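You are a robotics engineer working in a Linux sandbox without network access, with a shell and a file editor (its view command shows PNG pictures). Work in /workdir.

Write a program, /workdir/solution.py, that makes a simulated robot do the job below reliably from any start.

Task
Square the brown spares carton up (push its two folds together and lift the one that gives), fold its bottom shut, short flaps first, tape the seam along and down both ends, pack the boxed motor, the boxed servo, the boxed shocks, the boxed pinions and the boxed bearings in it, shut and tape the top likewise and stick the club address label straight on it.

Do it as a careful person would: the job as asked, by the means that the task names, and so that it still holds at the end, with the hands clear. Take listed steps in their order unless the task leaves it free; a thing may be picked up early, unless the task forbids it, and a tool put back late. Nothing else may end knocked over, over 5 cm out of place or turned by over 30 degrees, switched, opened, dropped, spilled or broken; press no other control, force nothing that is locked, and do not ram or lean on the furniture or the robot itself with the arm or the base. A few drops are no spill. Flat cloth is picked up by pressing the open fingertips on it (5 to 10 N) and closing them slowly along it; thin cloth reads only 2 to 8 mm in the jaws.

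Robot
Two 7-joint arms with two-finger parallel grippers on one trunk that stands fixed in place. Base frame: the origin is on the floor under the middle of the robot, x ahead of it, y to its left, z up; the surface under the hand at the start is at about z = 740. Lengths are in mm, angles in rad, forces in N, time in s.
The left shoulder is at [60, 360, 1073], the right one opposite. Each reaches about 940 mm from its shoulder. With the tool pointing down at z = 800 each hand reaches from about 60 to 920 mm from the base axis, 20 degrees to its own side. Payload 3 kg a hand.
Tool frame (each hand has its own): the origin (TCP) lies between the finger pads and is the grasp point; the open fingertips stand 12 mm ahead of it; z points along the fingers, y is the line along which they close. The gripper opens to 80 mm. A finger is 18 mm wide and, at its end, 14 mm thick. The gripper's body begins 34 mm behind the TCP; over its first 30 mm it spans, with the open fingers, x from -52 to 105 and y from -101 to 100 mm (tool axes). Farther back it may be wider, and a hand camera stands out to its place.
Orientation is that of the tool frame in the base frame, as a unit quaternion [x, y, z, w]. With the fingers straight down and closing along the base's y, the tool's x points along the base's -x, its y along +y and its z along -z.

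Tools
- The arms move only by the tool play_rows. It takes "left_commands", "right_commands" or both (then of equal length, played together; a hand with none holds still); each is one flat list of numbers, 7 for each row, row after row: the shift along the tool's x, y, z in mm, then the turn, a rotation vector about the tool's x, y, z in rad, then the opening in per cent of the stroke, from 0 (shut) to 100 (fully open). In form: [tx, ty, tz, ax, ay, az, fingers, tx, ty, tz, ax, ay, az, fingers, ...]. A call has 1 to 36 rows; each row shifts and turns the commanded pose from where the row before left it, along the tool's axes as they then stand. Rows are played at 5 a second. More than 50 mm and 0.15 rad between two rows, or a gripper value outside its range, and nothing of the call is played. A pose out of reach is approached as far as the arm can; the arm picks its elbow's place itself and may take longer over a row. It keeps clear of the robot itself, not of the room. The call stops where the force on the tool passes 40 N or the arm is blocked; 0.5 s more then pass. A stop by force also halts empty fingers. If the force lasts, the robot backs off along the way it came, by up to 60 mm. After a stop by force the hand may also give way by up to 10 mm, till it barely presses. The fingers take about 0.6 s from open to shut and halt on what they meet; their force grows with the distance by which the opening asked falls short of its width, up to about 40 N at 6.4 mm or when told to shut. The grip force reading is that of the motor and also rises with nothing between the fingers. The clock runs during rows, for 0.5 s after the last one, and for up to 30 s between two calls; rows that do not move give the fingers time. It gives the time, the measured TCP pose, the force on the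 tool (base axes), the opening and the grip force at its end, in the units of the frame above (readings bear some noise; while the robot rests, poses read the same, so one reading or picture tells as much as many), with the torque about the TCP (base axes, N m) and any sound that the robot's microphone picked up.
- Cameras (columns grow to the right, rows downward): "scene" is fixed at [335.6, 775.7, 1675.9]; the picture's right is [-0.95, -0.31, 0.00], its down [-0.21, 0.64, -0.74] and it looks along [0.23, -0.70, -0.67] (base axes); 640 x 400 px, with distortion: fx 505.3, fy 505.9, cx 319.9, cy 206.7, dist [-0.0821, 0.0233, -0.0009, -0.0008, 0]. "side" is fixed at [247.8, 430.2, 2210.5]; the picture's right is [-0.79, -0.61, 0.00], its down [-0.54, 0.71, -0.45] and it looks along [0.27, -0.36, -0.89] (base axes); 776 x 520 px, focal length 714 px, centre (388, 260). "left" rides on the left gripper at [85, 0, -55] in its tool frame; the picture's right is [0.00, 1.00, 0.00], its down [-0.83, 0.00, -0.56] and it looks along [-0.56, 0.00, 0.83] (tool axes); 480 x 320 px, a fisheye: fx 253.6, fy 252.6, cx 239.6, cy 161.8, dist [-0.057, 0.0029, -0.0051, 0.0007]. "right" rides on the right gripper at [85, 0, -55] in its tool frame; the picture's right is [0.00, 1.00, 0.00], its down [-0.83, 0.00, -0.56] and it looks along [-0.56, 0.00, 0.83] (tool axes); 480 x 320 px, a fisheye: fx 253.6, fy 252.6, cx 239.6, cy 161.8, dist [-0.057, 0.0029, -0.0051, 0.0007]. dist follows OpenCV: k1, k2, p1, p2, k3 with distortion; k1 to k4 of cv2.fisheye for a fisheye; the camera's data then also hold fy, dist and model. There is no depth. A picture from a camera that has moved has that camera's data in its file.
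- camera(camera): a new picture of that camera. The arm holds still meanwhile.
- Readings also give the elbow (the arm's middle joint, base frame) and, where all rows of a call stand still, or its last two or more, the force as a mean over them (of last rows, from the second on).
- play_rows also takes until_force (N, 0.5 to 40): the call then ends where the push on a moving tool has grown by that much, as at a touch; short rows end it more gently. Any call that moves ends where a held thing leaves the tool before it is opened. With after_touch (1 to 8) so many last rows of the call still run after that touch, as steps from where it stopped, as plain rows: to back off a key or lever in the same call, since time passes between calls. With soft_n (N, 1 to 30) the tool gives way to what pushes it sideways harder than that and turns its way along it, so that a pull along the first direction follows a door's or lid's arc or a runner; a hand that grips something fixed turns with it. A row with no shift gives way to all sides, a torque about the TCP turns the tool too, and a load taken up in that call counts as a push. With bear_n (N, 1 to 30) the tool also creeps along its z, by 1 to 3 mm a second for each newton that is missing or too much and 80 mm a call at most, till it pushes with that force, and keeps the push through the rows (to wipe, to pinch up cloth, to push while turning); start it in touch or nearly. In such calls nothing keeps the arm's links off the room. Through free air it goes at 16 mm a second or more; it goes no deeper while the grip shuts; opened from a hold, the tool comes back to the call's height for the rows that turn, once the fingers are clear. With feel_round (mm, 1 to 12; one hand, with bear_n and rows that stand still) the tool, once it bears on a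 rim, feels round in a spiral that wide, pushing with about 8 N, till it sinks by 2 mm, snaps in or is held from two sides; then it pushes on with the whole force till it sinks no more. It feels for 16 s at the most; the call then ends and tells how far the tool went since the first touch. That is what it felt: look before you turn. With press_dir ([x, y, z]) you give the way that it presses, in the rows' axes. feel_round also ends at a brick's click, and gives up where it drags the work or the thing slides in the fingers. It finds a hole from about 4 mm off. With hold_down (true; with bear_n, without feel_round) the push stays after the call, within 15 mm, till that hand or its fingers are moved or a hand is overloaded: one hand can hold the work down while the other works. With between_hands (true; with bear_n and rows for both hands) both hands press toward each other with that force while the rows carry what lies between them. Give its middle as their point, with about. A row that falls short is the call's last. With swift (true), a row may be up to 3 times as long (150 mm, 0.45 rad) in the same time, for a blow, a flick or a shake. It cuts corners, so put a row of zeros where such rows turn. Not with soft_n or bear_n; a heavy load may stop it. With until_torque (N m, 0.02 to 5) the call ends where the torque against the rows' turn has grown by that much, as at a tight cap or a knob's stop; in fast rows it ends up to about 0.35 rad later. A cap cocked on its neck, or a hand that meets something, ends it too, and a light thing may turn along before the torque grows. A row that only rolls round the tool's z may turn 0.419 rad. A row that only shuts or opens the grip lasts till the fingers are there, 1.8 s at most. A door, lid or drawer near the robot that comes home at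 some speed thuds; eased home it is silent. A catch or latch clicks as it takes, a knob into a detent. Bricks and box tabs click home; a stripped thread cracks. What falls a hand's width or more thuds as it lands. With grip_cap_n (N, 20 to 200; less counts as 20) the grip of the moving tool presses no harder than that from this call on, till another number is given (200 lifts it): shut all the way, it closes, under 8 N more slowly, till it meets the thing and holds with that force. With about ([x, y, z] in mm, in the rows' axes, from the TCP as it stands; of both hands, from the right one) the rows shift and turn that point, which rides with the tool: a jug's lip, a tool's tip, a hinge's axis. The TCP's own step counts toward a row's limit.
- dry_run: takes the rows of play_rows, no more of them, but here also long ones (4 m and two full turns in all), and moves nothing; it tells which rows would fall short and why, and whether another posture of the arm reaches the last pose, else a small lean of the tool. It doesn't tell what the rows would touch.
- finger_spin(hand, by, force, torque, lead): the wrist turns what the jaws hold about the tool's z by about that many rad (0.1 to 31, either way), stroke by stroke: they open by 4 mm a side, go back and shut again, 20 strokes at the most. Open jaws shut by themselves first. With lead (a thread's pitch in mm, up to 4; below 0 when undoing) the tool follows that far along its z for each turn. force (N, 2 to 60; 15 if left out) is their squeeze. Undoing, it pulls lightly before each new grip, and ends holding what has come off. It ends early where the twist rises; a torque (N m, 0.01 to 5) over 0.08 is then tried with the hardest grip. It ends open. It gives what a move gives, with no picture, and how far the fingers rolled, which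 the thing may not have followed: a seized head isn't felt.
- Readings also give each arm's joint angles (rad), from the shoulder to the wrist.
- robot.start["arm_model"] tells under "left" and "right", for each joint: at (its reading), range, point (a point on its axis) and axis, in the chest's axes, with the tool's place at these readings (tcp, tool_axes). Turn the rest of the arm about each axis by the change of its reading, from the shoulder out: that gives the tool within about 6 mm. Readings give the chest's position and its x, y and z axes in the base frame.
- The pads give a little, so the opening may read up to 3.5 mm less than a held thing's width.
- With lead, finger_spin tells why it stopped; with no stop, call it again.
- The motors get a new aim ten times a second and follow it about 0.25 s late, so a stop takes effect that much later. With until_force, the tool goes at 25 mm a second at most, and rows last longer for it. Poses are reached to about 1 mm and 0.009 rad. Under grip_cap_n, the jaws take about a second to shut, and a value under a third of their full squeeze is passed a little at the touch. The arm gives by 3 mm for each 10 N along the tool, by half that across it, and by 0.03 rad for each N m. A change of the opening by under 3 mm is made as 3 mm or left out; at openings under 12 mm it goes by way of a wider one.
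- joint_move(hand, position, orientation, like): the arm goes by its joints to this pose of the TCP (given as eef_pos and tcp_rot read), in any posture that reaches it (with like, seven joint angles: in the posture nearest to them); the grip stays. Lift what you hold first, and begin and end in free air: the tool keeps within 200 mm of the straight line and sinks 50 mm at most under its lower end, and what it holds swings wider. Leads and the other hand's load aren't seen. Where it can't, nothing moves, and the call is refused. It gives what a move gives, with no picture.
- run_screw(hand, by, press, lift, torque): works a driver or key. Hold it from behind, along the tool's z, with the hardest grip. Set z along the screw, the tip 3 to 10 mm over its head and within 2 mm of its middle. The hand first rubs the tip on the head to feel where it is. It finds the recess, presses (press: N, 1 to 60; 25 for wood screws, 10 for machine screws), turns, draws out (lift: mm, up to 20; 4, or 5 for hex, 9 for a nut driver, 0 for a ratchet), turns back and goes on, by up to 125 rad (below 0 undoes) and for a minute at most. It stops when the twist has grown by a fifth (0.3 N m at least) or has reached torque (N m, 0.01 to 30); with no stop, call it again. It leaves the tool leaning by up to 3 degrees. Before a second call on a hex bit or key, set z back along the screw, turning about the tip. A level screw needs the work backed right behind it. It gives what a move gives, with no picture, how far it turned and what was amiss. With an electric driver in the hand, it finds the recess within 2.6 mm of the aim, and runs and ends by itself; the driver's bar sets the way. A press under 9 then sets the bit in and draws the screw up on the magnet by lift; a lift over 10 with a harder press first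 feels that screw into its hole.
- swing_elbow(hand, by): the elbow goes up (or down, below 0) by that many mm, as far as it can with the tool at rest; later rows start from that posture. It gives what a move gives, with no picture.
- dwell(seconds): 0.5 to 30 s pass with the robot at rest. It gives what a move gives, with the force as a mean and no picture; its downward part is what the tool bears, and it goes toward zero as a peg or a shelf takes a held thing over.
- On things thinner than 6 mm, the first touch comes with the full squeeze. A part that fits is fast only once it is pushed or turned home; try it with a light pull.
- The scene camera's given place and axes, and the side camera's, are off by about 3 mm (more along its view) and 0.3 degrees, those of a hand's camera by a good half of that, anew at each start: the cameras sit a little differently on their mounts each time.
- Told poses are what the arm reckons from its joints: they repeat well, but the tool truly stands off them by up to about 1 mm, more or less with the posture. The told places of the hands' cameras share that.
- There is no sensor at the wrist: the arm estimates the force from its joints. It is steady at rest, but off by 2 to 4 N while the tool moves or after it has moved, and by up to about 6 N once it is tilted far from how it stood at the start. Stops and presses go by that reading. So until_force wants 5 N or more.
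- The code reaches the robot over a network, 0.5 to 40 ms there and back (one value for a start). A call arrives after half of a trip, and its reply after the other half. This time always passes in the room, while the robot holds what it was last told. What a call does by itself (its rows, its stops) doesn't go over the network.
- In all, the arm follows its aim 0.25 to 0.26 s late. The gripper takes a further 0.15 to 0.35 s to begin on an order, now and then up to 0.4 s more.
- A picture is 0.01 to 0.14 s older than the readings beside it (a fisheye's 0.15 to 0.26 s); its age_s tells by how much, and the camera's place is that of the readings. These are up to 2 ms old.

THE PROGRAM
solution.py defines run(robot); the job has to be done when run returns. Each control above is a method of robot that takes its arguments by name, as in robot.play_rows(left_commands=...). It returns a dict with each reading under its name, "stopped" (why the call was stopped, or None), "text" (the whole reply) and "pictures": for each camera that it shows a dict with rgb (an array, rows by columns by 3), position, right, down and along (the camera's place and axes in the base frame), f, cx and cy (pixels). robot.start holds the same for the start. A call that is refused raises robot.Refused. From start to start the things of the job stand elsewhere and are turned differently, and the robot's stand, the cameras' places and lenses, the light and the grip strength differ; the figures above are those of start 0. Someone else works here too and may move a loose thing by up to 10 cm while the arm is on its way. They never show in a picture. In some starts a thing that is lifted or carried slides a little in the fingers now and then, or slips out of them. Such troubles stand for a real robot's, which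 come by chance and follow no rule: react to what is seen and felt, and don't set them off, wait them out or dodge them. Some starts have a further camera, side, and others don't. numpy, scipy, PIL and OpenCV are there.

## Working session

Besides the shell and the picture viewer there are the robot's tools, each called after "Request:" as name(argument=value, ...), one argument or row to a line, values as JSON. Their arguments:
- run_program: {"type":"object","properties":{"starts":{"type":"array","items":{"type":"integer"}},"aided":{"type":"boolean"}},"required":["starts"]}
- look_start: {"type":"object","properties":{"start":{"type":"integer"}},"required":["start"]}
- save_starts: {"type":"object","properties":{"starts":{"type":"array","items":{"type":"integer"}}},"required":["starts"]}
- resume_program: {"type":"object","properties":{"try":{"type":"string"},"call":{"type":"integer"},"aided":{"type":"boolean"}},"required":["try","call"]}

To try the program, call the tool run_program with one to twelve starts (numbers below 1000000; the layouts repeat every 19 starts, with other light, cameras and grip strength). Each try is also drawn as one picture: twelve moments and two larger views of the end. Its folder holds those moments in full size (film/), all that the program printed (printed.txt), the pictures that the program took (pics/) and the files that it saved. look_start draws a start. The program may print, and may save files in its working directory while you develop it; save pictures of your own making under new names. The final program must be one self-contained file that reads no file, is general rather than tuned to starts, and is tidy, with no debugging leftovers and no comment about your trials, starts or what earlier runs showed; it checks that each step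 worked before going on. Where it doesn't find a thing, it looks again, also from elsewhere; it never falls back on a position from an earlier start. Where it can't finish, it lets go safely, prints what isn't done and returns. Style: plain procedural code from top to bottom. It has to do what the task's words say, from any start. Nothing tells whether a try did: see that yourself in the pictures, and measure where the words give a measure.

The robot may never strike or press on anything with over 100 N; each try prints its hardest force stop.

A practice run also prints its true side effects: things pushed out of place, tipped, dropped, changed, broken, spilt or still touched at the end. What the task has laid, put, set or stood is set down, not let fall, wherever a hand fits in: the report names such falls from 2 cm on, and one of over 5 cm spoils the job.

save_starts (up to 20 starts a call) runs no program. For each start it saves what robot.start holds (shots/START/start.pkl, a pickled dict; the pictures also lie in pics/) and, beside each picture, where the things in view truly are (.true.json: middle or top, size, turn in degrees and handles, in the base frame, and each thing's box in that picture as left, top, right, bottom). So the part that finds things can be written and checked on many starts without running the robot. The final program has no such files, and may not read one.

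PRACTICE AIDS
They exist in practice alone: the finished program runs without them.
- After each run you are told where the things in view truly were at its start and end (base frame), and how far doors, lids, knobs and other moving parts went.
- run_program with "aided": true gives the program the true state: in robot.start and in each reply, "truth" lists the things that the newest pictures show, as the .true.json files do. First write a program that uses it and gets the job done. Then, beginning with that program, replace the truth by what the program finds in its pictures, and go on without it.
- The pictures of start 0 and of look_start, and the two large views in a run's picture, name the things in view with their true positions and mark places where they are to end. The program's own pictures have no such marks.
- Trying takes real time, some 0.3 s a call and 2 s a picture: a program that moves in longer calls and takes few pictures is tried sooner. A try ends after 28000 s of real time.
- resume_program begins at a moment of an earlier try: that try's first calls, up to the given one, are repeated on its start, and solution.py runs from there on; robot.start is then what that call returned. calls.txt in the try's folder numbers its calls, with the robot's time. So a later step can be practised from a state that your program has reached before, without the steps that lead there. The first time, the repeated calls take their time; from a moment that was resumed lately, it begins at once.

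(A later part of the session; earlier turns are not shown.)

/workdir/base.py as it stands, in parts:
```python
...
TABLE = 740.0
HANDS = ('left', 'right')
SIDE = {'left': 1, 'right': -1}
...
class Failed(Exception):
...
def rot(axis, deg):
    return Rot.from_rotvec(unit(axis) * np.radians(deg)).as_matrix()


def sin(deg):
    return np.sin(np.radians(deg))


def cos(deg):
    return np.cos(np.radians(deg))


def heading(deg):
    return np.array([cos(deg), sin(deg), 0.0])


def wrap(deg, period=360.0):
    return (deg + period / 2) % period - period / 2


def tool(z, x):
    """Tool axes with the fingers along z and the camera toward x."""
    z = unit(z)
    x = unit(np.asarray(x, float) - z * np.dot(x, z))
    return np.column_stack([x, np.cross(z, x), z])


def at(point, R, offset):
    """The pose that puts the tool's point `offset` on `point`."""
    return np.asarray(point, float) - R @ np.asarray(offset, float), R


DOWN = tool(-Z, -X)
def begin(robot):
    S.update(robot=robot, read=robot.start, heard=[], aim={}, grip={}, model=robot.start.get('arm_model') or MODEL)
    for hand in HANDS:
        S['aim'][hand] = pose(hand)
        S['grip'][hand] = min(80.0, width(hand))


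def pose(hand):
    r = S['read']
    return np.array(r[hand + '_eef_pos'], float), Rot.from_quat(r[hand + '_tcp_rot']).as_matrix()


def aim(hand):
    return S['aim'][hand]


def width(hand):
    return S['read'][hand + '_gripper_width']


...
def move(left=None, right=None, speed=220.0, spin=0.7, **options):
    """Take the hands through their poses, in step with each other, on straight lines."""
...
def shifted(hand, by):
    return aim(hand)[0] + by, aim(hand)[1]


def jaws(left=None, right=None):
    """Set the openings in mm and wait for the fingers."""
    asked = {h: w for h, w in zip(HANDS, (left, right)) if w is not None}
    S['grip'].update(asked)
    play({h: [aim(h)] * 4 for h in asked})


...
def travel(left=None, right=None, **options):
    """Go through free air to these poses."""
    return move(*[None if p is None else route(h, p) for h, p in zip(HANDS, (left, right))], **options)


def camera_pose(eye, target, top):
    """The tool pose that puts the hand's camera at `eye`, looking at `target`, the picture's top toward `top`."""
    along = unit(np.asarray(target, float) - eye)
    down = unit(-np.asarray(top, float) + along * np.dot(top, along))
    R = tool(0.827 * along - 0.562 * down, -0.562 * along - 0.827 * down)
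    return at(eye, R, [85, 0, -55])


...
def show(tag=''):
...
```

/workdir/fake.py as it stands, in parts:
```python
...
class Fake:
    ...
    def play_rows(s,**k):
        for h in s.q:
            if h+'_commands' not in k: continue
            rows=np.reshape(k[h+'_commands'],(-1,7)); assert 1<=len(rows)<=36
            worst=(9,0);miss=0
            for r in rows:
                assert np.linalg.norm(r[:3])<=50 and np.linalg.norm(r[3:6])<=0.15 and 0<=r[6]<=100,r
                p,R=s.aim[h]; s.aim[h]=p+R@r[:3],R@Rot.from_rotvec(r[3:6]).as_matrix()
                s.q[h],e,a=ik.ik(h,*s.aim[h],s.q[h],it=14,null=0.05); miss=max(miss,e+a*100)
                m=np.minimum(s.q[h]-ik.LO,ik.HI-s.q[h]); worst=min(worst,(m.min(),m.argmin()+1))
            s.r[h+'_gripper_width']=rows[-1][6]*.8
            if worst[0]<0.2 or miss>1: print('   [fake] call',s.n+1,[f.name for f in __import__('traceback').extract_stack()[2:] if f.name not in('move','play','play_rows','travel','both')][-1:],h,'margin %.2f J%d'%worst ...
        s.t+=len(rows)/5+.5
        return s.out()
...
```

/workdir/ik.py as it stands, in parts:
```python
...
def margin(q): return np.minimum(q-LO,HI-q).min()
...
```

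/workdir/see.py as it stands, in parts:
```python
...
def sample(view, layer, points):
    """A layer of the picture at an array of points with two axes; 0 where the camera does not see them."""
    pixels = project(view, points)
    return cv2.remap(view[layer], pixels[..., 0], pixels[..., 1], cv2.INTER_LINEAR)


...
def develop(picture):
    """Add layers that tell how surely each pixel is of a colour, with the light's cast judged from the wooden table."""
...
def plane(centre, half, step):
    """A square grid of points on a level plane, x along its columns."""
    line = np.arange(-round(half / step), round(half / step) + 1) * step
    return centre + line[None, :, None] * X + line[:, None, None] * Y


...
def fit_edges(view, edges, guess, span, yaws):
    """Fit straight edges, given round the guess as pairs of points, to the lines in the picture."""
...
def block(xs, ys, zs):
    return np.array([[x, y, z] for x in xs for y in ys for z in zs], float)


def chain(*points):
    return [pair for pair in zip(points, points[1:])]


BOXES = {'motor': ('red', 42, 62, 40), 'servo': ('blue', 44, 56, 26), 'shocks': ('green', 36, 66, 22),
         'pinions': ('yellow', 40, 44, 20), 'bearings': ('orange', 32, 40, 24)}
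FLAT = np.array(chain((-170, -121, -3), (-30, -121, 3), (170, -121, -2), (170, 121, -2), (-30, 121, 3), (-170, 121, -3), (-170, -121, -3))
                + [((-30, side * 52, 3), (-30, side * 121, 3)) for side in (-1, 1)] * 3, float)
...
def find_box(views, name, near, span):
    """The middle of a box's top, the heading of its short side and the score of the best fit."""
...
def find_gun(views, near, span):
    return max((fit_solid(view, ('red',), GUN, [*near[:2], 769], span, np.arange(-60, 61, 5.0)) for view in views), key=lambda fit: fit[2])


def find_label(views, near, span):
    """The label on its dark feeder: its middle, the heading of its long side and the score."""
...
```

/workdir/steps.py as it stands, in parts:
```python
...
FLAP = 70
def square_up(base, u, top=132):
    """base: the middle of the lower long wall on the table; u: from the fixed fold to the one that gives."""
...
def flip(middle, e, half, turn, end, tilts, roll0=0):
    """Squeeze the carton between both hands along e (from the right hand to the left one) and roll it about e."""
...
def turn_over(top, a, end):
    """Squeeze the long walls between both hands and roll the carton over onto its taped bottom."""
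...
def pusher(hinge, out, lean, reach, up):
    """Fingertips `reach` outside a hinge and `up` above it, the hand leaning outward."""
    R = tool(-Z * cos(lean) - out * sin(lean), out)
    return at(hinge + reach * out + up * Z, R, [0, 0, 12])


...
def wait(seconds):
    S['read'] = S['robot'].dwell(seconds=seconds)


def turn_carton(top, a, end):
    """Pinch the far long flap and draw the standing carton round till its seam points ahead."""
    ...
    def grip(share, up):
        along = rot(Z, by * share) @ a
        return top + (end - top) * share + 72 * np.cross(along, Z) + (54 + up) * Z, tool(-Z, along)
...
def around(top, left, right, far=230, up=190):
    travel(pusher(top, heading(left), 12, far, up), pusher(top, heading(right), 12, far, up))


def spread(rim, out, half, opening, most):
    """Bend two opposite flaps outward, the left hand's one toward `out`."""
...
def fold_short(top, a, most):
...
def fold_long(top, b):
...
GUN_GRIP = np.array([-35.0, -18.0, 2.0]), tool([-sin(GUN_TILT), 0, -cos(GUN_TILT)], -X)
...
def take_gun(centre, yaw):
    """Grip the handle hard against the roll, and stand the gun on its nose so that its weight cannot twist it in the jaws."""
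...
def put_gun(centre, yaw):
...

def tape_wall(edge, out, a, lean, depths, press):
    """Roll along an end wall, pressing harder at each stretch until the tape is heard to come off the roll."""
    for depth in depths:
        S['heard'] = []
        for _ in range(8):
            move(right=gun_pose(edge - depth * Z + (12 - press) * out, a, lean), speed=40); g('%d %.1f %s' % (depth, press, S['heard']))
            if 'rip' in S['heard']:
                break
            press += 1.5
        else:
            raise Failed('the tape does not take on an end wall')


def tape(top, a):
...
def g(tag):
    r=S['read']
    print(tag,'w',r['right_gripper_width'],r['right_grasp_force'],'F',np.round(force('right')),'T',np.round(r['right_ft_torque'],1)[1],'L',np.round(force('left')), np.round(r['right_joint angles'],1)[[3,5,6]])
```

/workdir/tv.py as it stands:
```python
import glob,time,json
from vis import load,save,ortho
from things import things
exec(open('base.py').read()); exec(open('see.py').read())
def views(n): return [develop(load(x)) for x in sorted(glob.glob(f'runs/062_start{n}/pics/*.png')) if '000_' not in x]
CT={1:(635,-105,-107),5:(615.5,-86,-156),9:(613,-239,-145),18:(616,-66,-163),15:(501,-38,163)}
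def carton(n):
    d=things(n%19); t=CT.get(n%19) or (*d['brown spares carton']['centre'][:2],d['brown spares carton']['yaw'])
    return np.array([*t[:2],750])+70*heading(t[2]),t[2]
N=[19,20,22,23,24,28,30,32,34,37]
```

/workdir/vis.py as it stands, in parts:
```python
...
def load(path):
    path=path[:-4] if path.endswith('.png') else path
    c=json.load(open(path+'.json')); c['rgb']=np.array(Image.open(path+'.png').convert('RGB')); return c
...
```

```bash
cd /workdir
cat >> see.py <<'E'
TUBE = np.array(chain((-104, -121, 0), (104, -121, 0), (104, 121, 0), (-104, 121, 0), (-104, -121, 0)), float)


def flap_edges(long, short):
    """The edges seen from above, round the middle of the rim, with the long and the short flaps folded in by these angles."""
    edges = []
    for out, half, wide, sunk, angle in [(s * Y, 72, 101, 0, long) for s in (1, -1)] + [(s * X, 102, 70, 4, short) for s in (1, -1)]:
        hinge, side = half * out - sunk * Z, wide * np.cross(Z, out)
        tip = hinge + FLAP * (Z * cos(angle) - out * sin(angle))
        if angle < 60:
            edges += chain(hinge + side, tip + side, tip - side, hinge - side)
        if angle > 20:
            edges += chain(hinge + 2 * out + side, hinge + 2 * out - side)
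    return np.array(edges)
E
cat > plan.py <<'E'


def photo(hand):
    wait(0.5)
    return develop(S['robot'].camera(camera=hand)['pictures'][hand])


def rest():
    """Both hands up and back to their own sides."""
    S['grip'].update(left=80, right=80)
    move(*[shifted(hand, max(0, 1040 - aim(hand)[0][2]) * Z) for hand in HANDS])
    travel(*[(np.array([480, S['work'][1] + SIDE[hand] * 290, 1080]), tool(-Z, heading(SIDE[hand] * 135))) for hand in HANDS])


def look(hand, point, height, slant=0):
    """A picture from above a point, which shows a little over the picture's middle, clear of the fingers."""
    eye = point + height * Z - slant * X
    travel(**{hand: camera_pose(eye, point + 0.13 * height * X, -X)})
    return photo(hand)


def survey():
    S['grip'].update(left=80, right=80)
    move(*[shifted(hand, max(0, 1080 - aim(hand)[0][2]) * Z) for hand in HANDS])
    views = []
    for shots in ((((600, 230, 1280), (600, 80, TABLE), Y), ((600, -380, 1280), (600, -230, TABLE), -Y)),
                  (((480, 330, 1280), (540, 330, TABLE), -X), ((640, -170, 1230), (640, -70, TABLE), -Y))):
        travel(*[camera_pose(np.array(eye, float), target, top) for eye, target, top in shots])
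        views += [photo(hand) for hand in HANDS]
    S['views'] = views
    return views


def inside(points, centre, yaw, half):
    """Which points lie over a turned rectangle."""
    return (abs(((points - centre) @ rot(Z, yaw))[..., :2]) < half).all(-1)


def clashes(p, R, opening, name):
    """How many points of the hand would be in something: a thing of the job, or where no picture shows bare table behind."""
    fingers = block((-12, 12), [s * (opening / 2 + d) for s in (-1, 1) for d in (4, 17)], (13, -10))
    points = p + np.vstack([fingers, block((-27, 27), np.linspace(-106, 106, 11), (-30, -70)), block((68, 109), (-19, 19), (-42,))]) @ R.T
    solids = S['solids'] + [(top, yaw, np.array(BOXES[other][1:3]) / 2 + 2) for other, (top, yaw) in S['boxes'].items() if other != name]
    known = sum((inside(points, top, yaw, half) & (points[:, 2] < top[2])).sum() for top, yaw, half in solids)
    return 3 * known + (np.max([sample(view, 'wood', points[None])[0] for view in S['views']], axis=0) < 0.5).sum()


def reaches(hand, p, R):
    wrist = (p - 200 * R[:, 2] - [60, SIDE[hand] * 360, 0])[:2]
    camera = np.degrees(np.arctan2(R[1, 0], R[0, 0]) - np.arctan2(wrist[1], wrist[0]))
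    return 270 < np.linalg.norm(wrist) < 765 and abs(wrap(camera + SIDE[hand] * 45)) > 35


def grips(name, top, yaw, hands, turns):
    """Ways to take a box by its top edge, the freest first: cost, hand, pose, opening and the camera's heading from the box's."""
    found = []
    for hand in hands:
        for turn in turns:
            opening = min(80, BOXES[name][1 if turn % 180 else 2] + 18)
            for tilt in (0, 14):
                p, R = top + 3 * Z, tool(-Z * cos(tilt) + heading(yaw + turn) * sin(tilt), heading(yaw + turn))
                if reaches(hand, p, R):
                    far = np.hypot(p[0] - 60, p[1] - SIDE[hand] * 360) / 2000
                    found.append((clashes(p, R, opening, name) + tilt / 20 + far, hand, (p, R), opening, turn))
    return sorted(found, key=lambda grip: grip[0])


def pick(name, hands, turns):
    """Find a box from close by and lift it. Returns the hand, and the hand's axes in those of the box."""
    for _ in range(6):
        top, yaw = S['boxes'][name]
        ways = grips(name, top, yaw, hands, turns) or grips(name, top, yaw, HANDS, turns)
        if not ways:
            raise Failed('the boxed %s is out of reach' % name)
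        _, hand, (p, R), opening, _ = ways[0]
        S['grip'][hand] = 80
        travel(**{hand: (np.array([*p[:2], 1000]), R)})
        go(hand, (np.array([*p[:2], 930]), R))
        seen, turned, score = find_box([photo(hand)], name, top, 110); box_check(name, seen, turned, score)
        if score < 0.6 or np.linalg.norm(seen - top) > 15:
            rest()
            seen, turned, score = (seen, turned, score) if score >= 0.6 else find_box(survey(), name, [600, 0], 420)
            if score < 0.5:
                raise Failed('the boxed %s is not to be seen' % name)
            S['boxes'][name] = seen, turned
            continue
        turned = yaw + wrap(turned - yaw, 90)
        S['boxes'][name] = seen, turned
        p, R = seen + 3 * Z, rot(Z, turned - yaw) @ R
        S['grip'][hand] = opening
        go(hand, (p + 35 * Z, R), speed=150)
        if not go(hand, (p, R), speed=25, until_force=12):
            jaws(**{hand: 0})
            go(hand, shifted(hand, 20 * Z), speed=50)
            go(hand, (np.array([*p[:2], 985]), R), speed=150)
            if holds(hand, name):
                return hand, rot(Z, -turned) @ R
        jaws(**{hand: 80})
        rest()
    raise Failed('the boxed %s does not stay in the fingers' % name)


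def holds(hand, name):
    return BOXES[name][1] - 6 < width(hand) < BOXES[name][2] + 6


def put(hand, p, R):
    """Lower the held box to this pose and let go. Tells whether it was still in the fingers."""
    travel(**{hand: (np.array([*p[:2], 985]), R)}, speed=170)
    held = width(hand)
    if held < 20:
        return False
    go(hand, (p + 25 * Z, R), speed=120)
    go(hand, (p, R), speed=25, until_force=8)
    jaws(**{hand: min(80, held + 9)})
    go(hand, (np.array([*p[:2], 985]), R), speed=150)
    return True


def in_the_way(points, margin):
    return np.any([inside(points, centre, yaw, np.add(half, margin)) for centre, yaw, half in S['zones']], axis=0)


def parking(name, hand, held):
    """The nearest bare spot out of the way where the box can be set down and later taken up again."""
    top = S['boxes'][name][0]
    grid = plane(np.array([550, S['work'][1] + 100, TABLE]), 550, 10.0)
    bare = np.max([sample(view, 'wood', grid) for view in S['views']], axis=0) > 0.5
    for other, (centre, yaw) in S['boxes'].items():
        spot = inside(grid, centre, yaw, np.array(BOXES[other][1:3]) / 2 + 8)
        bare = bare | spot if other == name else bare & ~spot
    room = 10 * cv2.distanceTransform(np.uint8(bare), cv2.DIST_L2, 5)
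    spots = grid[(room > 58) & ~in_the_way(grid, 45)] * [1, 1, 0] + top * Z
    best = None
    for spot in spots[np.argsort(np.linalg.norm(spots - top, axis=1))][::3]:
        for yaw in range(0, 360, 45):
            R = rot(Z, yaw) @ held
            later = grips(name, spot, yaw, [hand], (0, 180)) if reaches(hand, spot, R) else []
            if later:
                cost = clashes(spot + 3 * Z, R, 80, name) + later[0][0]
                best = min(best or (np.inf,), (cost, spot, yaw), key=lambda way: way[0])
        if best and best[0] < 0.65:
            break
    if best is None:
        raise Failed('there is no room to set the boxed %s aside' % name)
    return best[1:]


def clear_table():
    """Set aside the boxes that lie where the carton or the hands will be, or that could not be taken from beside the open carton."""
    standing = [(S['work'] * [1, 1, 0] + z * Z, 0, half) for z, half in ((900, (165, 80)), (875, (110, 148)))]
    for _ in range(12):
        fixed, S['solids'] = S['solids'], S['solids'] + standing
        later = {name: grips(name, *place, HANDS, (0, 180)) for name, place in S['boxes'].items()}
        S['solids'] = fixed
        names = [name for name, (top, _) in S['boxes'].items()
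                 if in_the_way(top, 36) or (name not in S['parked'] and not (later[name] and later[name][0][0] < 0.65))]
        if not names:
            return
        ways = {name: grips(name, *S['boxes'][name], ['left'], range(0, 360, 90)) for name in names}
        name = min(names, key=lambda name: ways[name][0][0] if ways[name] else 2)
        hand, held = pick(name, ['left'], range(0, 360, 90))
        S['solids'] = fixed + standing
        spot, yaw = parking(name, hand, held)
        S['solids'] = fixed
        print('park', name, hand, spot, yaw)
        if put(hand, spot + 3 * Z, rot(Z, yaw) @ held):
            S['boxes'][name] = spot, yaw
            S['parked'].append(name)
        if hand == 'right' or len(names) == 1:
            rest()
    raise Failed('the boxes could not be cleared from the work place')


def find_carton(edges, near, yaw, span=110, swing=30):
    """The pose of the carton's edges from above. Returns centre, yaw and score."""
    view = look('right', near, 330 if near[2] < 800 else 250)
    found = fit_edges(view, edges, near, span, yaw + np.arange(-swing, swing + 1, 3.0)); carton_check(found, near)
    rest()
    return found


def drag_way(centre, yaw, goal):
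    """Poses of the flat carton on its way to the work place: it is shifted first and then turned."""
    return ([(centre + (goal - centre) * s, yaw) for s in np.linspace(0, 1, 6)]
            + [(goal, yaw + wrap(-90 - yaw) * s) for s in np.linspace(0, 1, 10)])


def drag_flat(centre, yaw, goal):
    """Press on the flat carton with both hands and slide it until it lies across in front of the robot."""
    for _ in range(6):
        centre, yaw, score = find_carton(FLAT, centre, yaw)
        turn = np.clip(wrap(-90 - yaw), -60, 60)
        if abs(turn) < 4 and np.linalg.norm(goal - centre) < 12:
            return centre, yaw
        poses = lambda shift, share, up: [pusher(centre + (goal - centre) * shift, heading(SIDE[hand] * 90 + turn * (share - 0.5)), 12, 75, up)
                                          for hand in HANDS]
        S['grip'].update(left=20, right=20)
        travel(*poses(0, 0, 200))
        move(*poses(0, 0, 20), speed=150)
        move(*poses(0, 0, -3), speed=30); show('pressed')
        move(*zip(poses(1, 0, -3), *[poses(1, s, -3) for s in np.linspace(0, 1, 9)]), speed=70, spin=0.4); show('dragged')
        move(*poses(1, 1, 15), speed=40)
        centre, yaw = goal.copy(), yaw + turn
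        rest()
    raise Failed('the flat carton does not slide into place')


def stand_up(middle, u, end):
    """Squeeze the end walls of the tube between both hands and roll it onto its top flaps."""
    poses = flip(middle, -u, 104, 90, end, [25, 0], -30)
    raised = lambda share, reach, up: [(p + up * Z, R) for p, R in poses(share, reach)]
    S['grip'].update(left=50, right=50)
    travel(*raised(0, 145, 190))
    move(*raised(0, 135, 0), speed=120)
    move(*raised(0, 99.5, 0), speed=40); show('grip')
    move(*zip(*[raised(s, 99.5, np.interp(s, [0, 0.3, 0.6, 1], [30, 60, 50, 15])) for s in np.linspace(0, 1, 19)]), speed=80, spin=0.5); show('turned')
    move(*raised(1, 99.5, 0), speed=30); show('down')
    move(*raised(1, 125, 0), speed=60)
    move(*raised(1, 175, 60))


def pack(top, yaw):
    """Two piles in the middle of the carton, clear of where the short flaps swing in."""
    for name, across, level in (('motor', -38, 744), ('servo', 16, 744), ('shocks', 16, 770), ('pinions', -38, 786), ('bearings', 16, 794)):
        for _ in range(3):
            top, yaw, score = find_carton(flap_edges(-73, -49), top, yaw)
            hand, held = pick(name, HANDS, (0, 180))
            R = tool(-Z, heading(yaw + SIDE[hand] * 90))
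            R = R @ (tool(-Z, held[:, 0]).T @ held)
            p = top + across * heading(yaw + 90)
            p[2] = max(809 + 22 * R[2, 0], level + BOXES[name][3] + 5)
            done = put(hand, p, R); show('packed ' + name)
            rest()
            if done:
                del S['boxes'][name]
                break
        else:
            raise Failed('the boxed %s is not packed' % name)
    return top, yaw


def take_label():
    """Pinch the end of the label that stands out over its feeder and peel it off."""
    middle, yaw = S['label']
    for _ in range(3):
        middle, yaw, score = find_label([look('left', middle, 200, 130)], middle, 100); print('label', middle, yaw, score)
        along = heading(yaw)
        R = tool(along * cos(45) - Z * sin(45), np.cross(Z, along))
        tips = lambda depth, up: at(middle + (depth - 57) * along + up * Z, R, [0, 0, 12])
        S['grip'].update(left=40)
        travel(left=tips(-40, 150))
        move(left=[tips(-25, 0), tips(19, 0)], speed=80)
        move(left=tips(19, 5), speed=30)
        jaws(left=0); show('pinched')
        move(left=[tips(19, 15), tips(15, 40), tips(10, 80)], speed=30)
        move(left=tips(-20, 180), speed=80)
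        return


def stick_label(top, yaw):
    """Set the label's far edge down, lower it flat, hold it with the other hand while letting go, and dab it down."""
    a, b = heading(yaw), heading(yaw + 90)
    spot = top + 28 * b + 2.5 * Z
    R = tool(a * cos(45) - Z * sin(45), b)
    held = lambda angle, up: at(spot + 57 * a + 94 * (Z * sin(angle) - a * cos(angle)) + up * Z, R, [0, 0, 12])
    press = lambda along, up: pusher(spot + along * a, a, 28, 0, up + 4)
    S['grip'].update(right=40)
    travel(left=held(56, 60), speed=120)
    move(left=[held(angle, 0) for angle in np.linspace(56, 9, 13)], speed=30)
    travel(right=pusher(spot + 120 * a - 120 * b, heading(yaw - 45), 15, 0, 120))
    travel(right=press(44, 40))
    move(right=press(44, -3), speed=30)
    S['grip'].update(left=14)
    move(left=shifted('left', 5 * Z + 4 * a), speed=10)
    jaws(left=14)
    move(left=shifted('left', 5 * Z - 40 * a), speed=20)
    move(left=shifted('left', 60 * Z - 80 * a), speed=80)
    for along in (22, 0, -22, -44):
        move(right=[shifted('right', 12 * Z), press(along, 9)], speed=80)
        move(right=press(along, -4), speed=30); show('dab')
    move(right=press(-44, 60), speed=60)
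    rest()


def seal(top, yaw):
    """Fold the short flaps, then the long ones, and tape the seam."""
    around(top, 135, -45)
    fold_short(top, -heading(yaw), 150)
    around(top, 135, -45)
    rest()
    top, yaw, score = find_carton(flap_edges(S['long'], 88), top, yaw)
    fold_long(top, heading(yaw + 90))
    rest()
    top, yaw, score = find_carton(flap_edges(42, 88), top, yaw)
    centre, turn = S['gun']
    travel(right=(centre + [-40, -18, 230], DOWN))
    centre, turn, score = find_gun([photo('right')], centre, 110); print('gun', centre, turn, score)
    take_gun(centre[:2], turn)
    tape(top, heading(yaw))
    put_gun(centre[:2], turn)
    S['gun'] = centre, turn
    rest()
    return find_carton(flap_edges(90, 90), top, yaw)[:2]


def lay_out():
    views = survey()
    S['boxes'] = {name: find_box(views, name, [600, 0], 420)[:2] for name in BOXES}
    S['gun'] = gun, turn = find_gun(views[1:2], [690, -420], 200)[:2]
    S['label'] = label, along = find_label(views, [850, 130], 220)[:2]
    centre, yaw, _ = max((fit_edges(view, FLAT, [600, -150, 750], 250, np.arange(-180, 180, 4.0)) for view in (views[1], views[3])), key=lambda fit: fit[2])
    goal = np.array([540, gun[1] + 255, 750])
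    S['work'] = work = np.array([565, min(goal[1] + 70, -60), 0])
    S['solids'] = [(label + 26 * heading(along) + 4 * Z, along, (64, 63)), (label + 4 * Z, along, (61, 42)), (gun + 26 * Z, turn, (158, 68))]
    S['zones'] = [(c, y, (172, 123)) for c, y in drag_way(centre, yaw, goal)] + [(goal + 70 * Y, 0, (110, 215)), (goal + 70 * Y, 0, (55, 300)),
                                                                                (work, 0, (110, 200)), (work, 0, (160, 80)), (work - 200 * X, 0, (150, 60))]
    S['parked'] = []
    rest()
    return centre, yaw, goal


def job():
    centre, yaw, goal = lay_out()
    clear_table()
    centre, yaw = drag_flat(centre, yaw, goal)
    u = heading(yaw)
    base = (centre - 70 * u) * [1, 1, 0] + TABLE * Z
    around(base, 90, -90)
    square_up(base, u)
    rest()
    top, yaw, score = find_carton(TUBE, base + 148 * Z, yaw)
    work = S['work']
    stand_up(top - 74 * Z, heading(yaw), np.array([545, work[1], 861.5]))
    rest()
    top, yaw, score = find_carton(flap_edges(0, 0), np.array([545, work[1], 912]), yaw + 180)
    turn_carton(top, heading(yaw), work + 912 * Z)
    rest()
    top, yaw, score = find_carton(flap_edges(0, 0), work + 912 * Z, 0)
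    spread(top, heading(yaw + 90), 72, 80, 95)
    S['long'] = -50
    top, yaw = seal(top, yaw)
    turn_over(top, heading(yaw), work + 809.5 * Z)
    rest()
    top, yaw, score = find_carton(flap_edges(0, 0), work + 843 * Z, yaw)
    spread(top, heading(yaw + 90), 72, 80, 125)
    around(top, 135, -45)
    spread(top - 4 * Z, -heading(yaw), 102, 60, 85)
    around(top, 135, -45)
    rest()
    S['solids'] += [(top + z * Z, yaw, half) for z, half in ((57, (165, 80)), (32, (110, 148)))]
    top, yaw = pack(top, yaw)
    S['long'] = -73
    top, yaw = seal(top, yaw)
    take_label()
    stick_label(top, yaw)
    look('right', top, 250)
    rest()


def run(robot):
    begin(robot)
    try:
        job()
    except Failed as trouble:
        print('Not done:', trouble)


def box_check(name, seen, turned, score):
    print('box', name, seen if seen is None else np.round(seen[:2]), round(turned), round(score, 2))


def carton_check(found, near):
    print('carton', np.round(found[0]), round(found[1], 1), round(found[2], 2), 'off', np.round(found[0] - near)[:2]); show('  truth')
E
cat > mk.sh <<'E'
#!/bin/bash
cd /workdir; cat base.py steps.py see.py plan.py $1 > solution.py; python3 -m py_compile solution.py
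E
./mk.sh
cat > sim.py <<'E'
"""Kinematic dry run with the survey pictures of run 062; later looks return the expected pose. Logs tool poses."""
import sys,glob,runpy,traceback,pickle,numpy as np,fake
from vis import load
def go(n,verbose=True):
    f=fake.Fake(n%19); g=runpy.run_path('solution.py')['run'].__globals__
    pics=[load(x) for x in sorted(glob.glob(f'runs/062_start{n}/pics/*.png')) if '000_' not in x]
    S=g['S']; LOG=[]
    for k in ('show','joints','g','box_check','carton_check'): g[k]=lambda *a:None
    g['photo']=lambda hand: g['develop'](pics.pop(0)) if 'views' not in S else None
    for k in ('find_box','find_gun','find_label'):
        def w(views,*a,k=k,real=g[k]):
            if views[0] is not None: return real(views,*a)
            return (*(S['boxes'][a[0]] if k=='find_box' else S[k[5:]]),.9)
        g[k]=w
    real=g['fit_edges']; g['fit_edges']=lambda v,e,near,span,yaws: real(v,e,near,span,yaws) if v is not None else (np.array(near,float),yaws.mean(),.6)
    g['holds']=lambda *a:True; g['width']=lambda h:40; g['heard']=lambda r:['rip']
    play=g['play']
    def p(dense,**o):
        names=[x.name for x in traceback.extract_stack()]; tag=[x for x in names if x in g and x not in('move','play','go','travel','both','jaws')][-1]
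        for h,path in dense.items(): LOG.extend((tag,h,q,Q,S['grip'][h]) for q,Q in path)
        return play(dense,**o)
    g['play']=p
    g['run'](f); print('start',n,'work',S['work'],'time',round(f.t),'calls',f.n)
    return LOG,S
if __name__=='__main__':
    for n in sys.argv[1:]:
        LOG,S=go(int(n)); pickle.dump((LOG,{k:S[k] for k in('work','gun','label','zones')}),open(f'/tmp/log{n}.pkl','wb'))
E
time python3 sim.py 34 2>&1 | grep -v '^gun\|^label' | cut -c1-150 | head -30
```

```text
park pinions left [440. 310. 760.] 90
park shocks left [440. 390. 762.] 0
park motor left [430. 500. 780.] 0
park bearings right [ 420. -350.  764.] 270
   [fake] call 50 ['p'] right margin 0.18 J4 miss 0 [ 0.   0.2 -0.   2.8  0.   0.1  1.6]
   [fake] call 53 ['p'] right margin 0.18 J4 miss 0 [ 0.1 -0.5 -0.1  2.8 -0.1  0.8  1.7]
park servo left [350. 270. 766.] 0
   [fake] call 63 ['p'] left margin 0.12 J4 miss 0 [-0.1 -0.7  0.4  2.9  0.4  0.9 -3.1]
   [fake] call 64 ['p'] left margin 0.02 J4 miss 0 [-0.2  0.1  0.3  3.  -0.5  0.1 -2.5]
   [fake] call 65 ['p'] left margin 0.08 J4 miss 0 [ 0.1  0.2 -0.   2.9 -0.8 -0.  -2.2]
   [fake] call 66 ['p'] left margin 0.13 J4 miss 0 [ 0.1  0.2 -0.   2.9 -0.8 -0.  -2.2]
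   [fake] call 67 ['p'] left margin 0.03 J4 miss 0 [-0.2 -0.8  0.5  2.9  0.4  1.  -3.2]
   [fake] call 68 ['p'] left margin 0.16 J4 miss 0 [-0.2 -0.9  0.5  2.8  0.4  1.1 -3.2]
   [fake] call 237 ['p'] right margin 0.10 J1 miss 0 [ 2.8 -1.1 -1.8  1.4 -0.8  1.6 -2.2]
   [fake] call 238 ['p'] right margin 0.10 J1 miss 0 [ 2.8 -1.2 -1.9  1.4 -0.9  1.5 -2.2]
   [fake] call 239 ['p'] right margin 0.00 J1 miss 19 [ 2.9 -1.6 -1.6  1.1 -1.4  1.7 -2.3]
   [fake] call 241 ['p'] right margin 0.00 J1 miss 9 [ 2.8 -1.5 -1.6  1.2 -1.2  1.7 -2.2]
   [fake] call 242 ['p'] right margin 0.05 J1 miss 0 [ 2.8 -1.3 -1.6  1.2 -1.1  1.8 -2.2]
   [fake] call 243 ['p'] right margin 0.12 J1 miss 0 [ 2.5 -1.2 -1.6  1.3 -1.   1.7 -1.7]
   [fake] call 246 ['p'] right margin 0.00 J1 miss 0 [ 2.9 -0.9 -2.   1.3 -0.5  1.7  0.8]
   [fake] call 247 ['p'] right margin 0.00 J1 miss 0 [ 2.9 -0.9 -1.9  1.2 -0.5  1.8  0.8]
   [fake] call 248 ['p'] right margin 0.07 J1 miss 0 [ 2.3  0.6 -2.4  2.4  0.4  1.2 -1.1]
   [fake] call 266 ['p'] left margin 0.14 J4 miss 0 [-0.1 -0.8  0.4  2.9  0.4  1.  -3.1]
   [fake] call 267 ['p'] left margin 0.05 J4 miss 0 [-0.1 -0.6  0.5  3.   0.4  0.7 -3.1]
   [fake] call 268 ['p'] left margin 0.02 J4 miss 0 [-0.3  0.1  0.5  3.  -0.3  0.1 -2.7]
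   [fake] call 269 ['p'] left margin 0.05 J4 miss 0 [ 0.1  0.2  0.   2.9 -0.9  0.  -2.2]
   [fake] call 270 ['p'] left margin 0.14 J4 miss 0 [ 0.1  0.2  0.   2.9 -0.9  0.  -2.2]
   [fake] call 271 ['p'] left margin 0.09 J4 miss 0 [-0.2  0.1  0.3  2.9 -0.7  0.1 -2.4]
   [fake] call 272 ['p'] left margin 0.03 J4 miss 0 [-0.2 -0.8  0.5  2.9  0.5  1.  -3.2]
   [fake] call 273 ['p'] left margin 0.19 J4 miss 0 [-1.6 -0.7  2.1  1.7  0.6  1.1 -1.3]
real	0m11.340s
user	0m11.281s
sys	0m0.167s
```

```bash
cd /workdir && sed -i 's/return 270 < np.linalg.norm(wrist)/return 350 < np.linalg.norm(wrist)/' plan.py && ./mk.sh && cat > sweep.py <<'E'
import pickle,sys,numpy as np,cv2
exec(open('base.py').read()); exec(open('steps.py').read()); exec(open('see.py').read())
LOG,D=pickle.load(open(f'/tmp/log{sys.argv[1]}.pkl','rb'))
L=np.linspace
def hand(w):
    cyl=np.array([[52*cos(t),52*sin(t),z] for t in range(0,360,15) for z in L(-90,-260,18)])
    return np.vstack([block(L(-9,9,3),[s*(w/2+d) for s in(-1,1) for d in(0,7,14)],L(12,-34,6)),block(L(-20,20,5),L(-102,102,30),(-34,)),block((-31,31),L(-102,102,30),L(-45,-95,6)),block(L(72,105,5),L(-16,16,5),(-47,-60,-75)),block((-52,),L(-20,20,5),(-55,-90)),cyl])
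gun=np.array([[38+54*cos(t),8.5+54*sin(t),z] for t in range(0,360,8) for z in L(-27,27,6)]+[[141.5+12*cos(t),-51+12*sin(t),z] for t in range(0,360,30) for z in L(-27,27,6)]+block(L(-152,-22,20),(-28,-6),(-15,15)).tolist())
gunT=(gun-GUN_GRIP[0])@GUN_GRIP[1]
H=np.full((260,200),999.); w=D['work']
for tag,h,p,R,o in LOG:
    if tag in('pick','put','take_label','drag_flat'): continue
    P=p+(np.vstack([hand(o),gunT]) if h=='right' and o==0 and tag in('tape','tape_wall','take_gun','put_gun') else hand(o))@R.T
    i=np.clip(((w[1]+650-P[:,1])/5).astype(int),0,259); j=np.clip(((P[:,0]-100)/5).astype(int),0,199); np.minimum.at(H,(i,j),P[:,2])
H=cv2.erode(H,np.ones((2,2)))
im=np.full(H.shape+(3,),255,np.uint8)
for z,c in((860,(220,220,255)),(820,(130,200,255)),(798,(0,200,0)),(786,(255,200,0)),(770,(255,0,0))): im[H<z]=c
im=cv2.resize(im,None,fx=3,fy=3,interpolation=0)
px=lambda q:(int((q[0]-100)*.6),int((w[1]+650-q[1])*.6))
for q in gun[::6]: cv2.circle(im,px(D['gun'][0]+rot(Z,D['gun'][1])@q),1,(0,0,0),-1)
for k in range(-600,601,100): cv2.line(im,px((100,w[1]+k)),px((1100,w[1]+k)),(150,150,150)); cv2.putText(im,str(k),px((100,w[1]+k+4)),0,.4,(0,0,0))
for k in range(200,1001,100): cv2.line(im,px((k,w[1]-650)),px((k,w[1]+650)),(150,150,150)); cv2.putText(im,str(k),px((k,w[1]+620)),0,.4,(0,0,0))
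cv2.imwrite('v/a.png',im[...,::-1]); print(w,D['gun'])
E
python3 sweep.py 34
```

```text
[565 -60   0] (array([ 645.13522408, -372.27044815,  769.        ]), np.float64(13.333333333333332))
```

View /workdir/v/a.png

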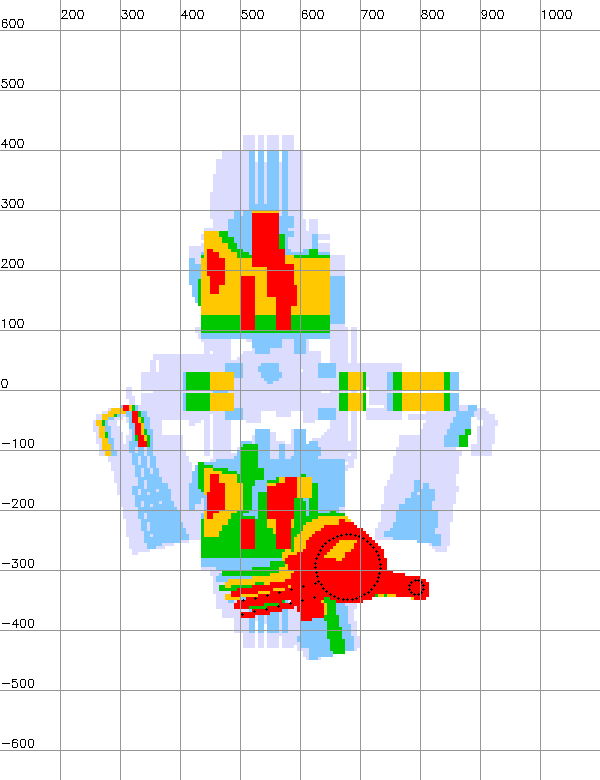

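```bash
cd /workdir && python3 - <<'E'
s=open('plan.py').read()
old=s[s.index("    S['zones'] = "):s.index("    S['parked'] = []")]
new='''    S['zones'] = [(c, y, (172, 123)) for c, y in drag_way(centre, yaw, goal)]
    S['zones'] += [(goal + 70 * Y, 0, (115, 240)), (goal + 70 * Y, 0, (30, 290)), (work, 0, (110, 230)), (gun - 40 * X, turn, (160, 60))]
'''
s=s.replace(old,new).replace("np.array([565, min(","np.array([558, min(")
open('plan.py','w').write(s)
s=open('fake.py').read()
s=s.replace("worst[0]<0.2 or miss>1","miss>1").replace("[f.name for f in __import__('traceback').extract_stack()[2:] if f.name not in('move','play','play_rows','travel','both')][-1:]","[f.name for f in __import__('traceback').extract_stack()[2:] if f.name not in('move','play','play_rows','travel','both','p','go')][-2:]")
open('fake.py','w').write(s)
E
./mk.sh; (python3 sim.py 19 20 22 23 24 > /tmp/o1 2>&1 & python3 sim.py 28 30 32 34 37 > /tmp/o2 2>&1; wait); cat /tmp/o1 /tmp/o2 | grep -v '^gun\|^label' | sed 's/margin.*miss/miss/; s/\[ *-\?[0-9]\.[0-9 .-]*\]$//; s/   \[fake\] call//' | cut -c1-100 | awk '/^start/{print l" => "$0; l=""; next} {l=l" ; "$0} END{print l}' | sed 's/\. / /g; s/  */ /g' | cut -c1-520
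```

```text
 ; park bearings left [460 217 764.] 0 ; park servo left [380 117 766.] 0 ; park pinions left [500 317 760.] 0 ; Not done: the boxed shocks is out of reach => start 19 work [558 -73 0.] time 73 calls 41
 ; park motor left [460 164.13522408 780 ] 0 ; park servo left [380 204.13522408 766 ] 45 ; park pinions left [380 94.13522408 760 ] 45 ; park shocks left [450 284.13522408 762 ] 135 ; park bearings left [430 384.13522408 764 ] 45 => start 20 work [ 558 -125.86477592 0 ] time 812 calls 425
 ; park motor left [510 330 780.] 45 ; park bearings left [530 430 764.] 180 ; park servo left [540 530 766.] 180 ; park shocks left [460 560 762.] 225 ; park pinions left [440 430 760.] 315 ; 68 ['find_carton', 'look'] right miss 62 ; 69 ['find_carton', 'rest'] right miss 74 ; 70 ['find_carton', 'rest'] right miss 411 ; 71 ['job', 'drag_flat'] right miss 414 ; 72 ['job', 'drag_flat'] right miss 354 ; 73 ['job', 'drag_flat'] right miss 172 ; 74 ['job', 'drag_flat'] right miss 315 ; 75 ['job', 'drag_flat'] right mis
 ; park servo left [450 196.13522408 766 ] 180 ; park bearings left [380 26.13522408 764 ] 135 ; park pinions left [370 116.13522408 760 ] 0 ; park shocks right [ 790 -243.86477592 762 ] 180 ; park motor left [460 296.13522408 780 ] 0 => start 23 work [ 558 -123.86477592 0 ] time 811 calls 427
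 ; park bearings left [330 40 764.] 0 ; park servo left [380 120 766.] 135 ; park shocks left [450 260 762.] 0 ; park pinions left [440 360 760.] 0 ; park motor left [440 440 780.] 0 => start 24 work [558 -60 0] time 834 calls 435
 ; park shocks left [380 79.54089631 762 ] 0 ; park motor left [460 109.54089631 780 ] 0 ; park bearings left [510 199.54089631 764 ] 0 ; park pinions right [ 820 -310.45910369 760 ] 180 ; park servo left [430 219.54089631 766 ] 45 => start 28 work [ 558 -180.45910369 0 ] time 823 calls 427
 ; park servo left [440 117.54089631 766 ] 135 ; park pinions left [420 227.54089631 760 ] 45 ; park motor left [430 337.54089631 780 ] 0 ; park shocks right [ 750 -202.45910369 762 ] 0 ; Not done: the boxed bearings is out of reach => start 30 work [ 558 -222.45910369 0 ] time 99 calls 55
 ; park bearings left [460 310 764.] 0 ; Not done: the boxed pinions is out of reach => start 32 work [558 -60 0] time 30 calls 17
 ; park pinions left [430 290 760.] 45 ; park shocks left [420 380 762.] 0 ; park motor left [410 480 780.] 0 ; park bearings right [330 250 764.] 180 ; park servo left [430 570 766.] 90 => start 34 work [558 -60 0] time 843 calls 437
 ; park servo left [450 280 766.] 90 ; park pinions left [510 360 760.] 0 ; park motor left [380 130 780.] 180 ; Not done: the boxed bearings is out of reach => start 37 work [558 -60 0] time 75 calls 41
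```

```bash
cd /workdir && python3 - <<'E'
s=open('plan.py').read()
s=s.replace("< 765 and abs","< 785 and abs").replace("for tilt in (0, 14):","for tilt in (0, 14, -14, 28):").replace("+ tilt / 20 + far","+ abs(tilt) / 20 + far")
s=s.replace("""        travel(**{hand: (np.array([*p[:2], 1000]), R)})
        go(hand, (np.array([*p[:2], 930]), R))
""","""        travel(**{hand: (p - 235 * R[:, 2], R)})
        go(hand, (p - 165 * R[:, 2], R))
""").replace("go(hand, (p + 35 * Z, R), speed=150)","go(hand, (p - 30 * R[:, 2], R), speed=150)")
s=s.replace("max(0, 1040 - aim","max(0, 1010 - aim")
s=s.replace("(room > 58) & ~in_the_way(grid, 45)]","(room > 48) & ~in_the_way(grid, 45) & (SIDE[hand] * (grid[..., 1] - S['work'][1]) > -100)]")
s=s.replace("print('park', name, hand, spot, yaw)","print('park', name, hand, spot[:2].astype(int), yaw, round(cost, 1))").replace("return best[1:]","return best").replace("spot, yaw = parking(","cost, spot, yaw = parking(")
open('plan.py','w').write(s)
E
cat > simall.sh <<'E'
./mk.sh; (python3 sim.py 19 20 22 23 24 > /tmp/o1 2>&1 & python3 sim.py 28 30 32 34 37 > /tmp/o2 2>&1; wait); cat /tmp/o1 /tmp/o2 | grep -v '^gun\|^label' | sed 's/margin.*miss/miss/; s/\[ *-\?[0-9]\.[0-9 .-]*\]$//; s/   \[fake\] call//; s/^park //' | cut -c1-100 | awk '/^start/{print $2": "l; l=""; next} {l=l"; "$0} END{print l}' | sed 's/  */ /g' | cut -c1-330
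E
bash simall.sh
```

```text
19: ; bearings left [460 217] 0 0.2; servo left [380 127] 0 0.2; pinions left [500 287] 180 0.2; motor left [510 367] 0 0.2; 54 ['clear_table', 'pick'] left miss 16 ; 55 ['clear_table', 'pick'] left miss 18 ; 56 ['clear_table', 'pick'] left miss 81 ; 57 ['clear_table', 'pick'] left miss 83 ; 58 ['pick', 'jaws'] left miss 83 ; 59
20: ; motor left [460 164] 0 0.2; servo left [390 224] 45 0.2; pinions left [380 104] 45 0.2; shocks left [470 284] 180 0.2; bearings left [340 44] 0 0.2
22: ; motor left [510 330] 45 0.2; bearings left [560 390] 0 0.3; servo left [490 420] 45 0.2; shocks left [510 520] 0 0.2; pinions left [450 280] 225 0.9; 68 ['find_carton', 'look'] right miss 62 ; 69 ['find_carton', 'rest'] right miss 67 ; 70 ['find_carton', 'rest'] right miss 411 ; 71 ['job', 'drag_flat'] right miss 414 ; 72 
23: ; servo left [460 206] 90 0.2; bearings left [380 26] 135 0.2; pinions left [380 126] 0 0.2; shocks left [380 206] 45 0.2; motor left [470 316] 0 0.2
24: ; bearings left [330 40] 0 0.2; servo left [380 120] 135 0.2; shocks left [460 260] 0 0.2; pinions left [380 210] 0 0.2; motor left [460 350] 180 0.2
28: ; shocks left [360 59] 0 0.2; motor left [460 119] 0 0.2; bearings left [750 29] 180 0.4; servo left [490 209] 45 0.2; pinions left [530 279] 180 0.2
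30: ; servo left [400 97] 90 0.2; pinions left [440 167] 135 0.2; motor left [450 267] 45 0.2; shocks left [360 -52] 180 0.3; bearings right [ 780 -372] 0 6.4; 111 ['job', 'turn_carton'] left miss 19 ; 112 ['job', 'turn_carton'] left miss 14 ; 113 ['turn_carton', 'jaws'] left miss 12 ; 114 ['job', 'turn_carton'] left miss 393 ; 
32: ; bearings left [460 310] 0 0.2; motor left [560 360] 0 0.2; servo left [490 380] 180 0.2; pinions left [500 460] 90 0.2; shocks left [560 540] 0 0.3; 68 ['find_carton', 'look'] right miss 21 ; 69 ['find_carton', 'rest'] right miss 25 ; 70 ['find_carton', 'rest'] right miss 412 ; 71 ['job', 'drag_flat'] right miss 404 ; 72 [
34: ; pinions left [780 310] 225 0.4; shocks left [440 270] 45 0.2; motor left [470 360] 0 0.2; bearings left [400 460] 225 0.2; servo left [440 520] 180 0.2; 254 ['pack', 'put'] left miss 48 ; 255 ['pack', 'put'] left miss 46 ; 256 ['pack', 'put'] left miss 43 ; 257 ['put', 'jaws'] left miss 43 ; 258 ['pack', 'put'] left miss 4
37: ; servo left [440 270] 90 0.2; pinions left [720 140] 180 0.3; motor left [380 130] 0 0.2; shocks left [520 330] 0 0.2; bearings left [450 360] 0 0.2; 254 ['pack', 'put'] left miss 48 ; 255 ['pack', 'put'] left miss 46 ; 256 ['pack', 'put'] left miss 43 ; 257 ['put', 'jaws'] left miss 43 ; 258 ['pack', 'put'] left miss 48 ; 
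```

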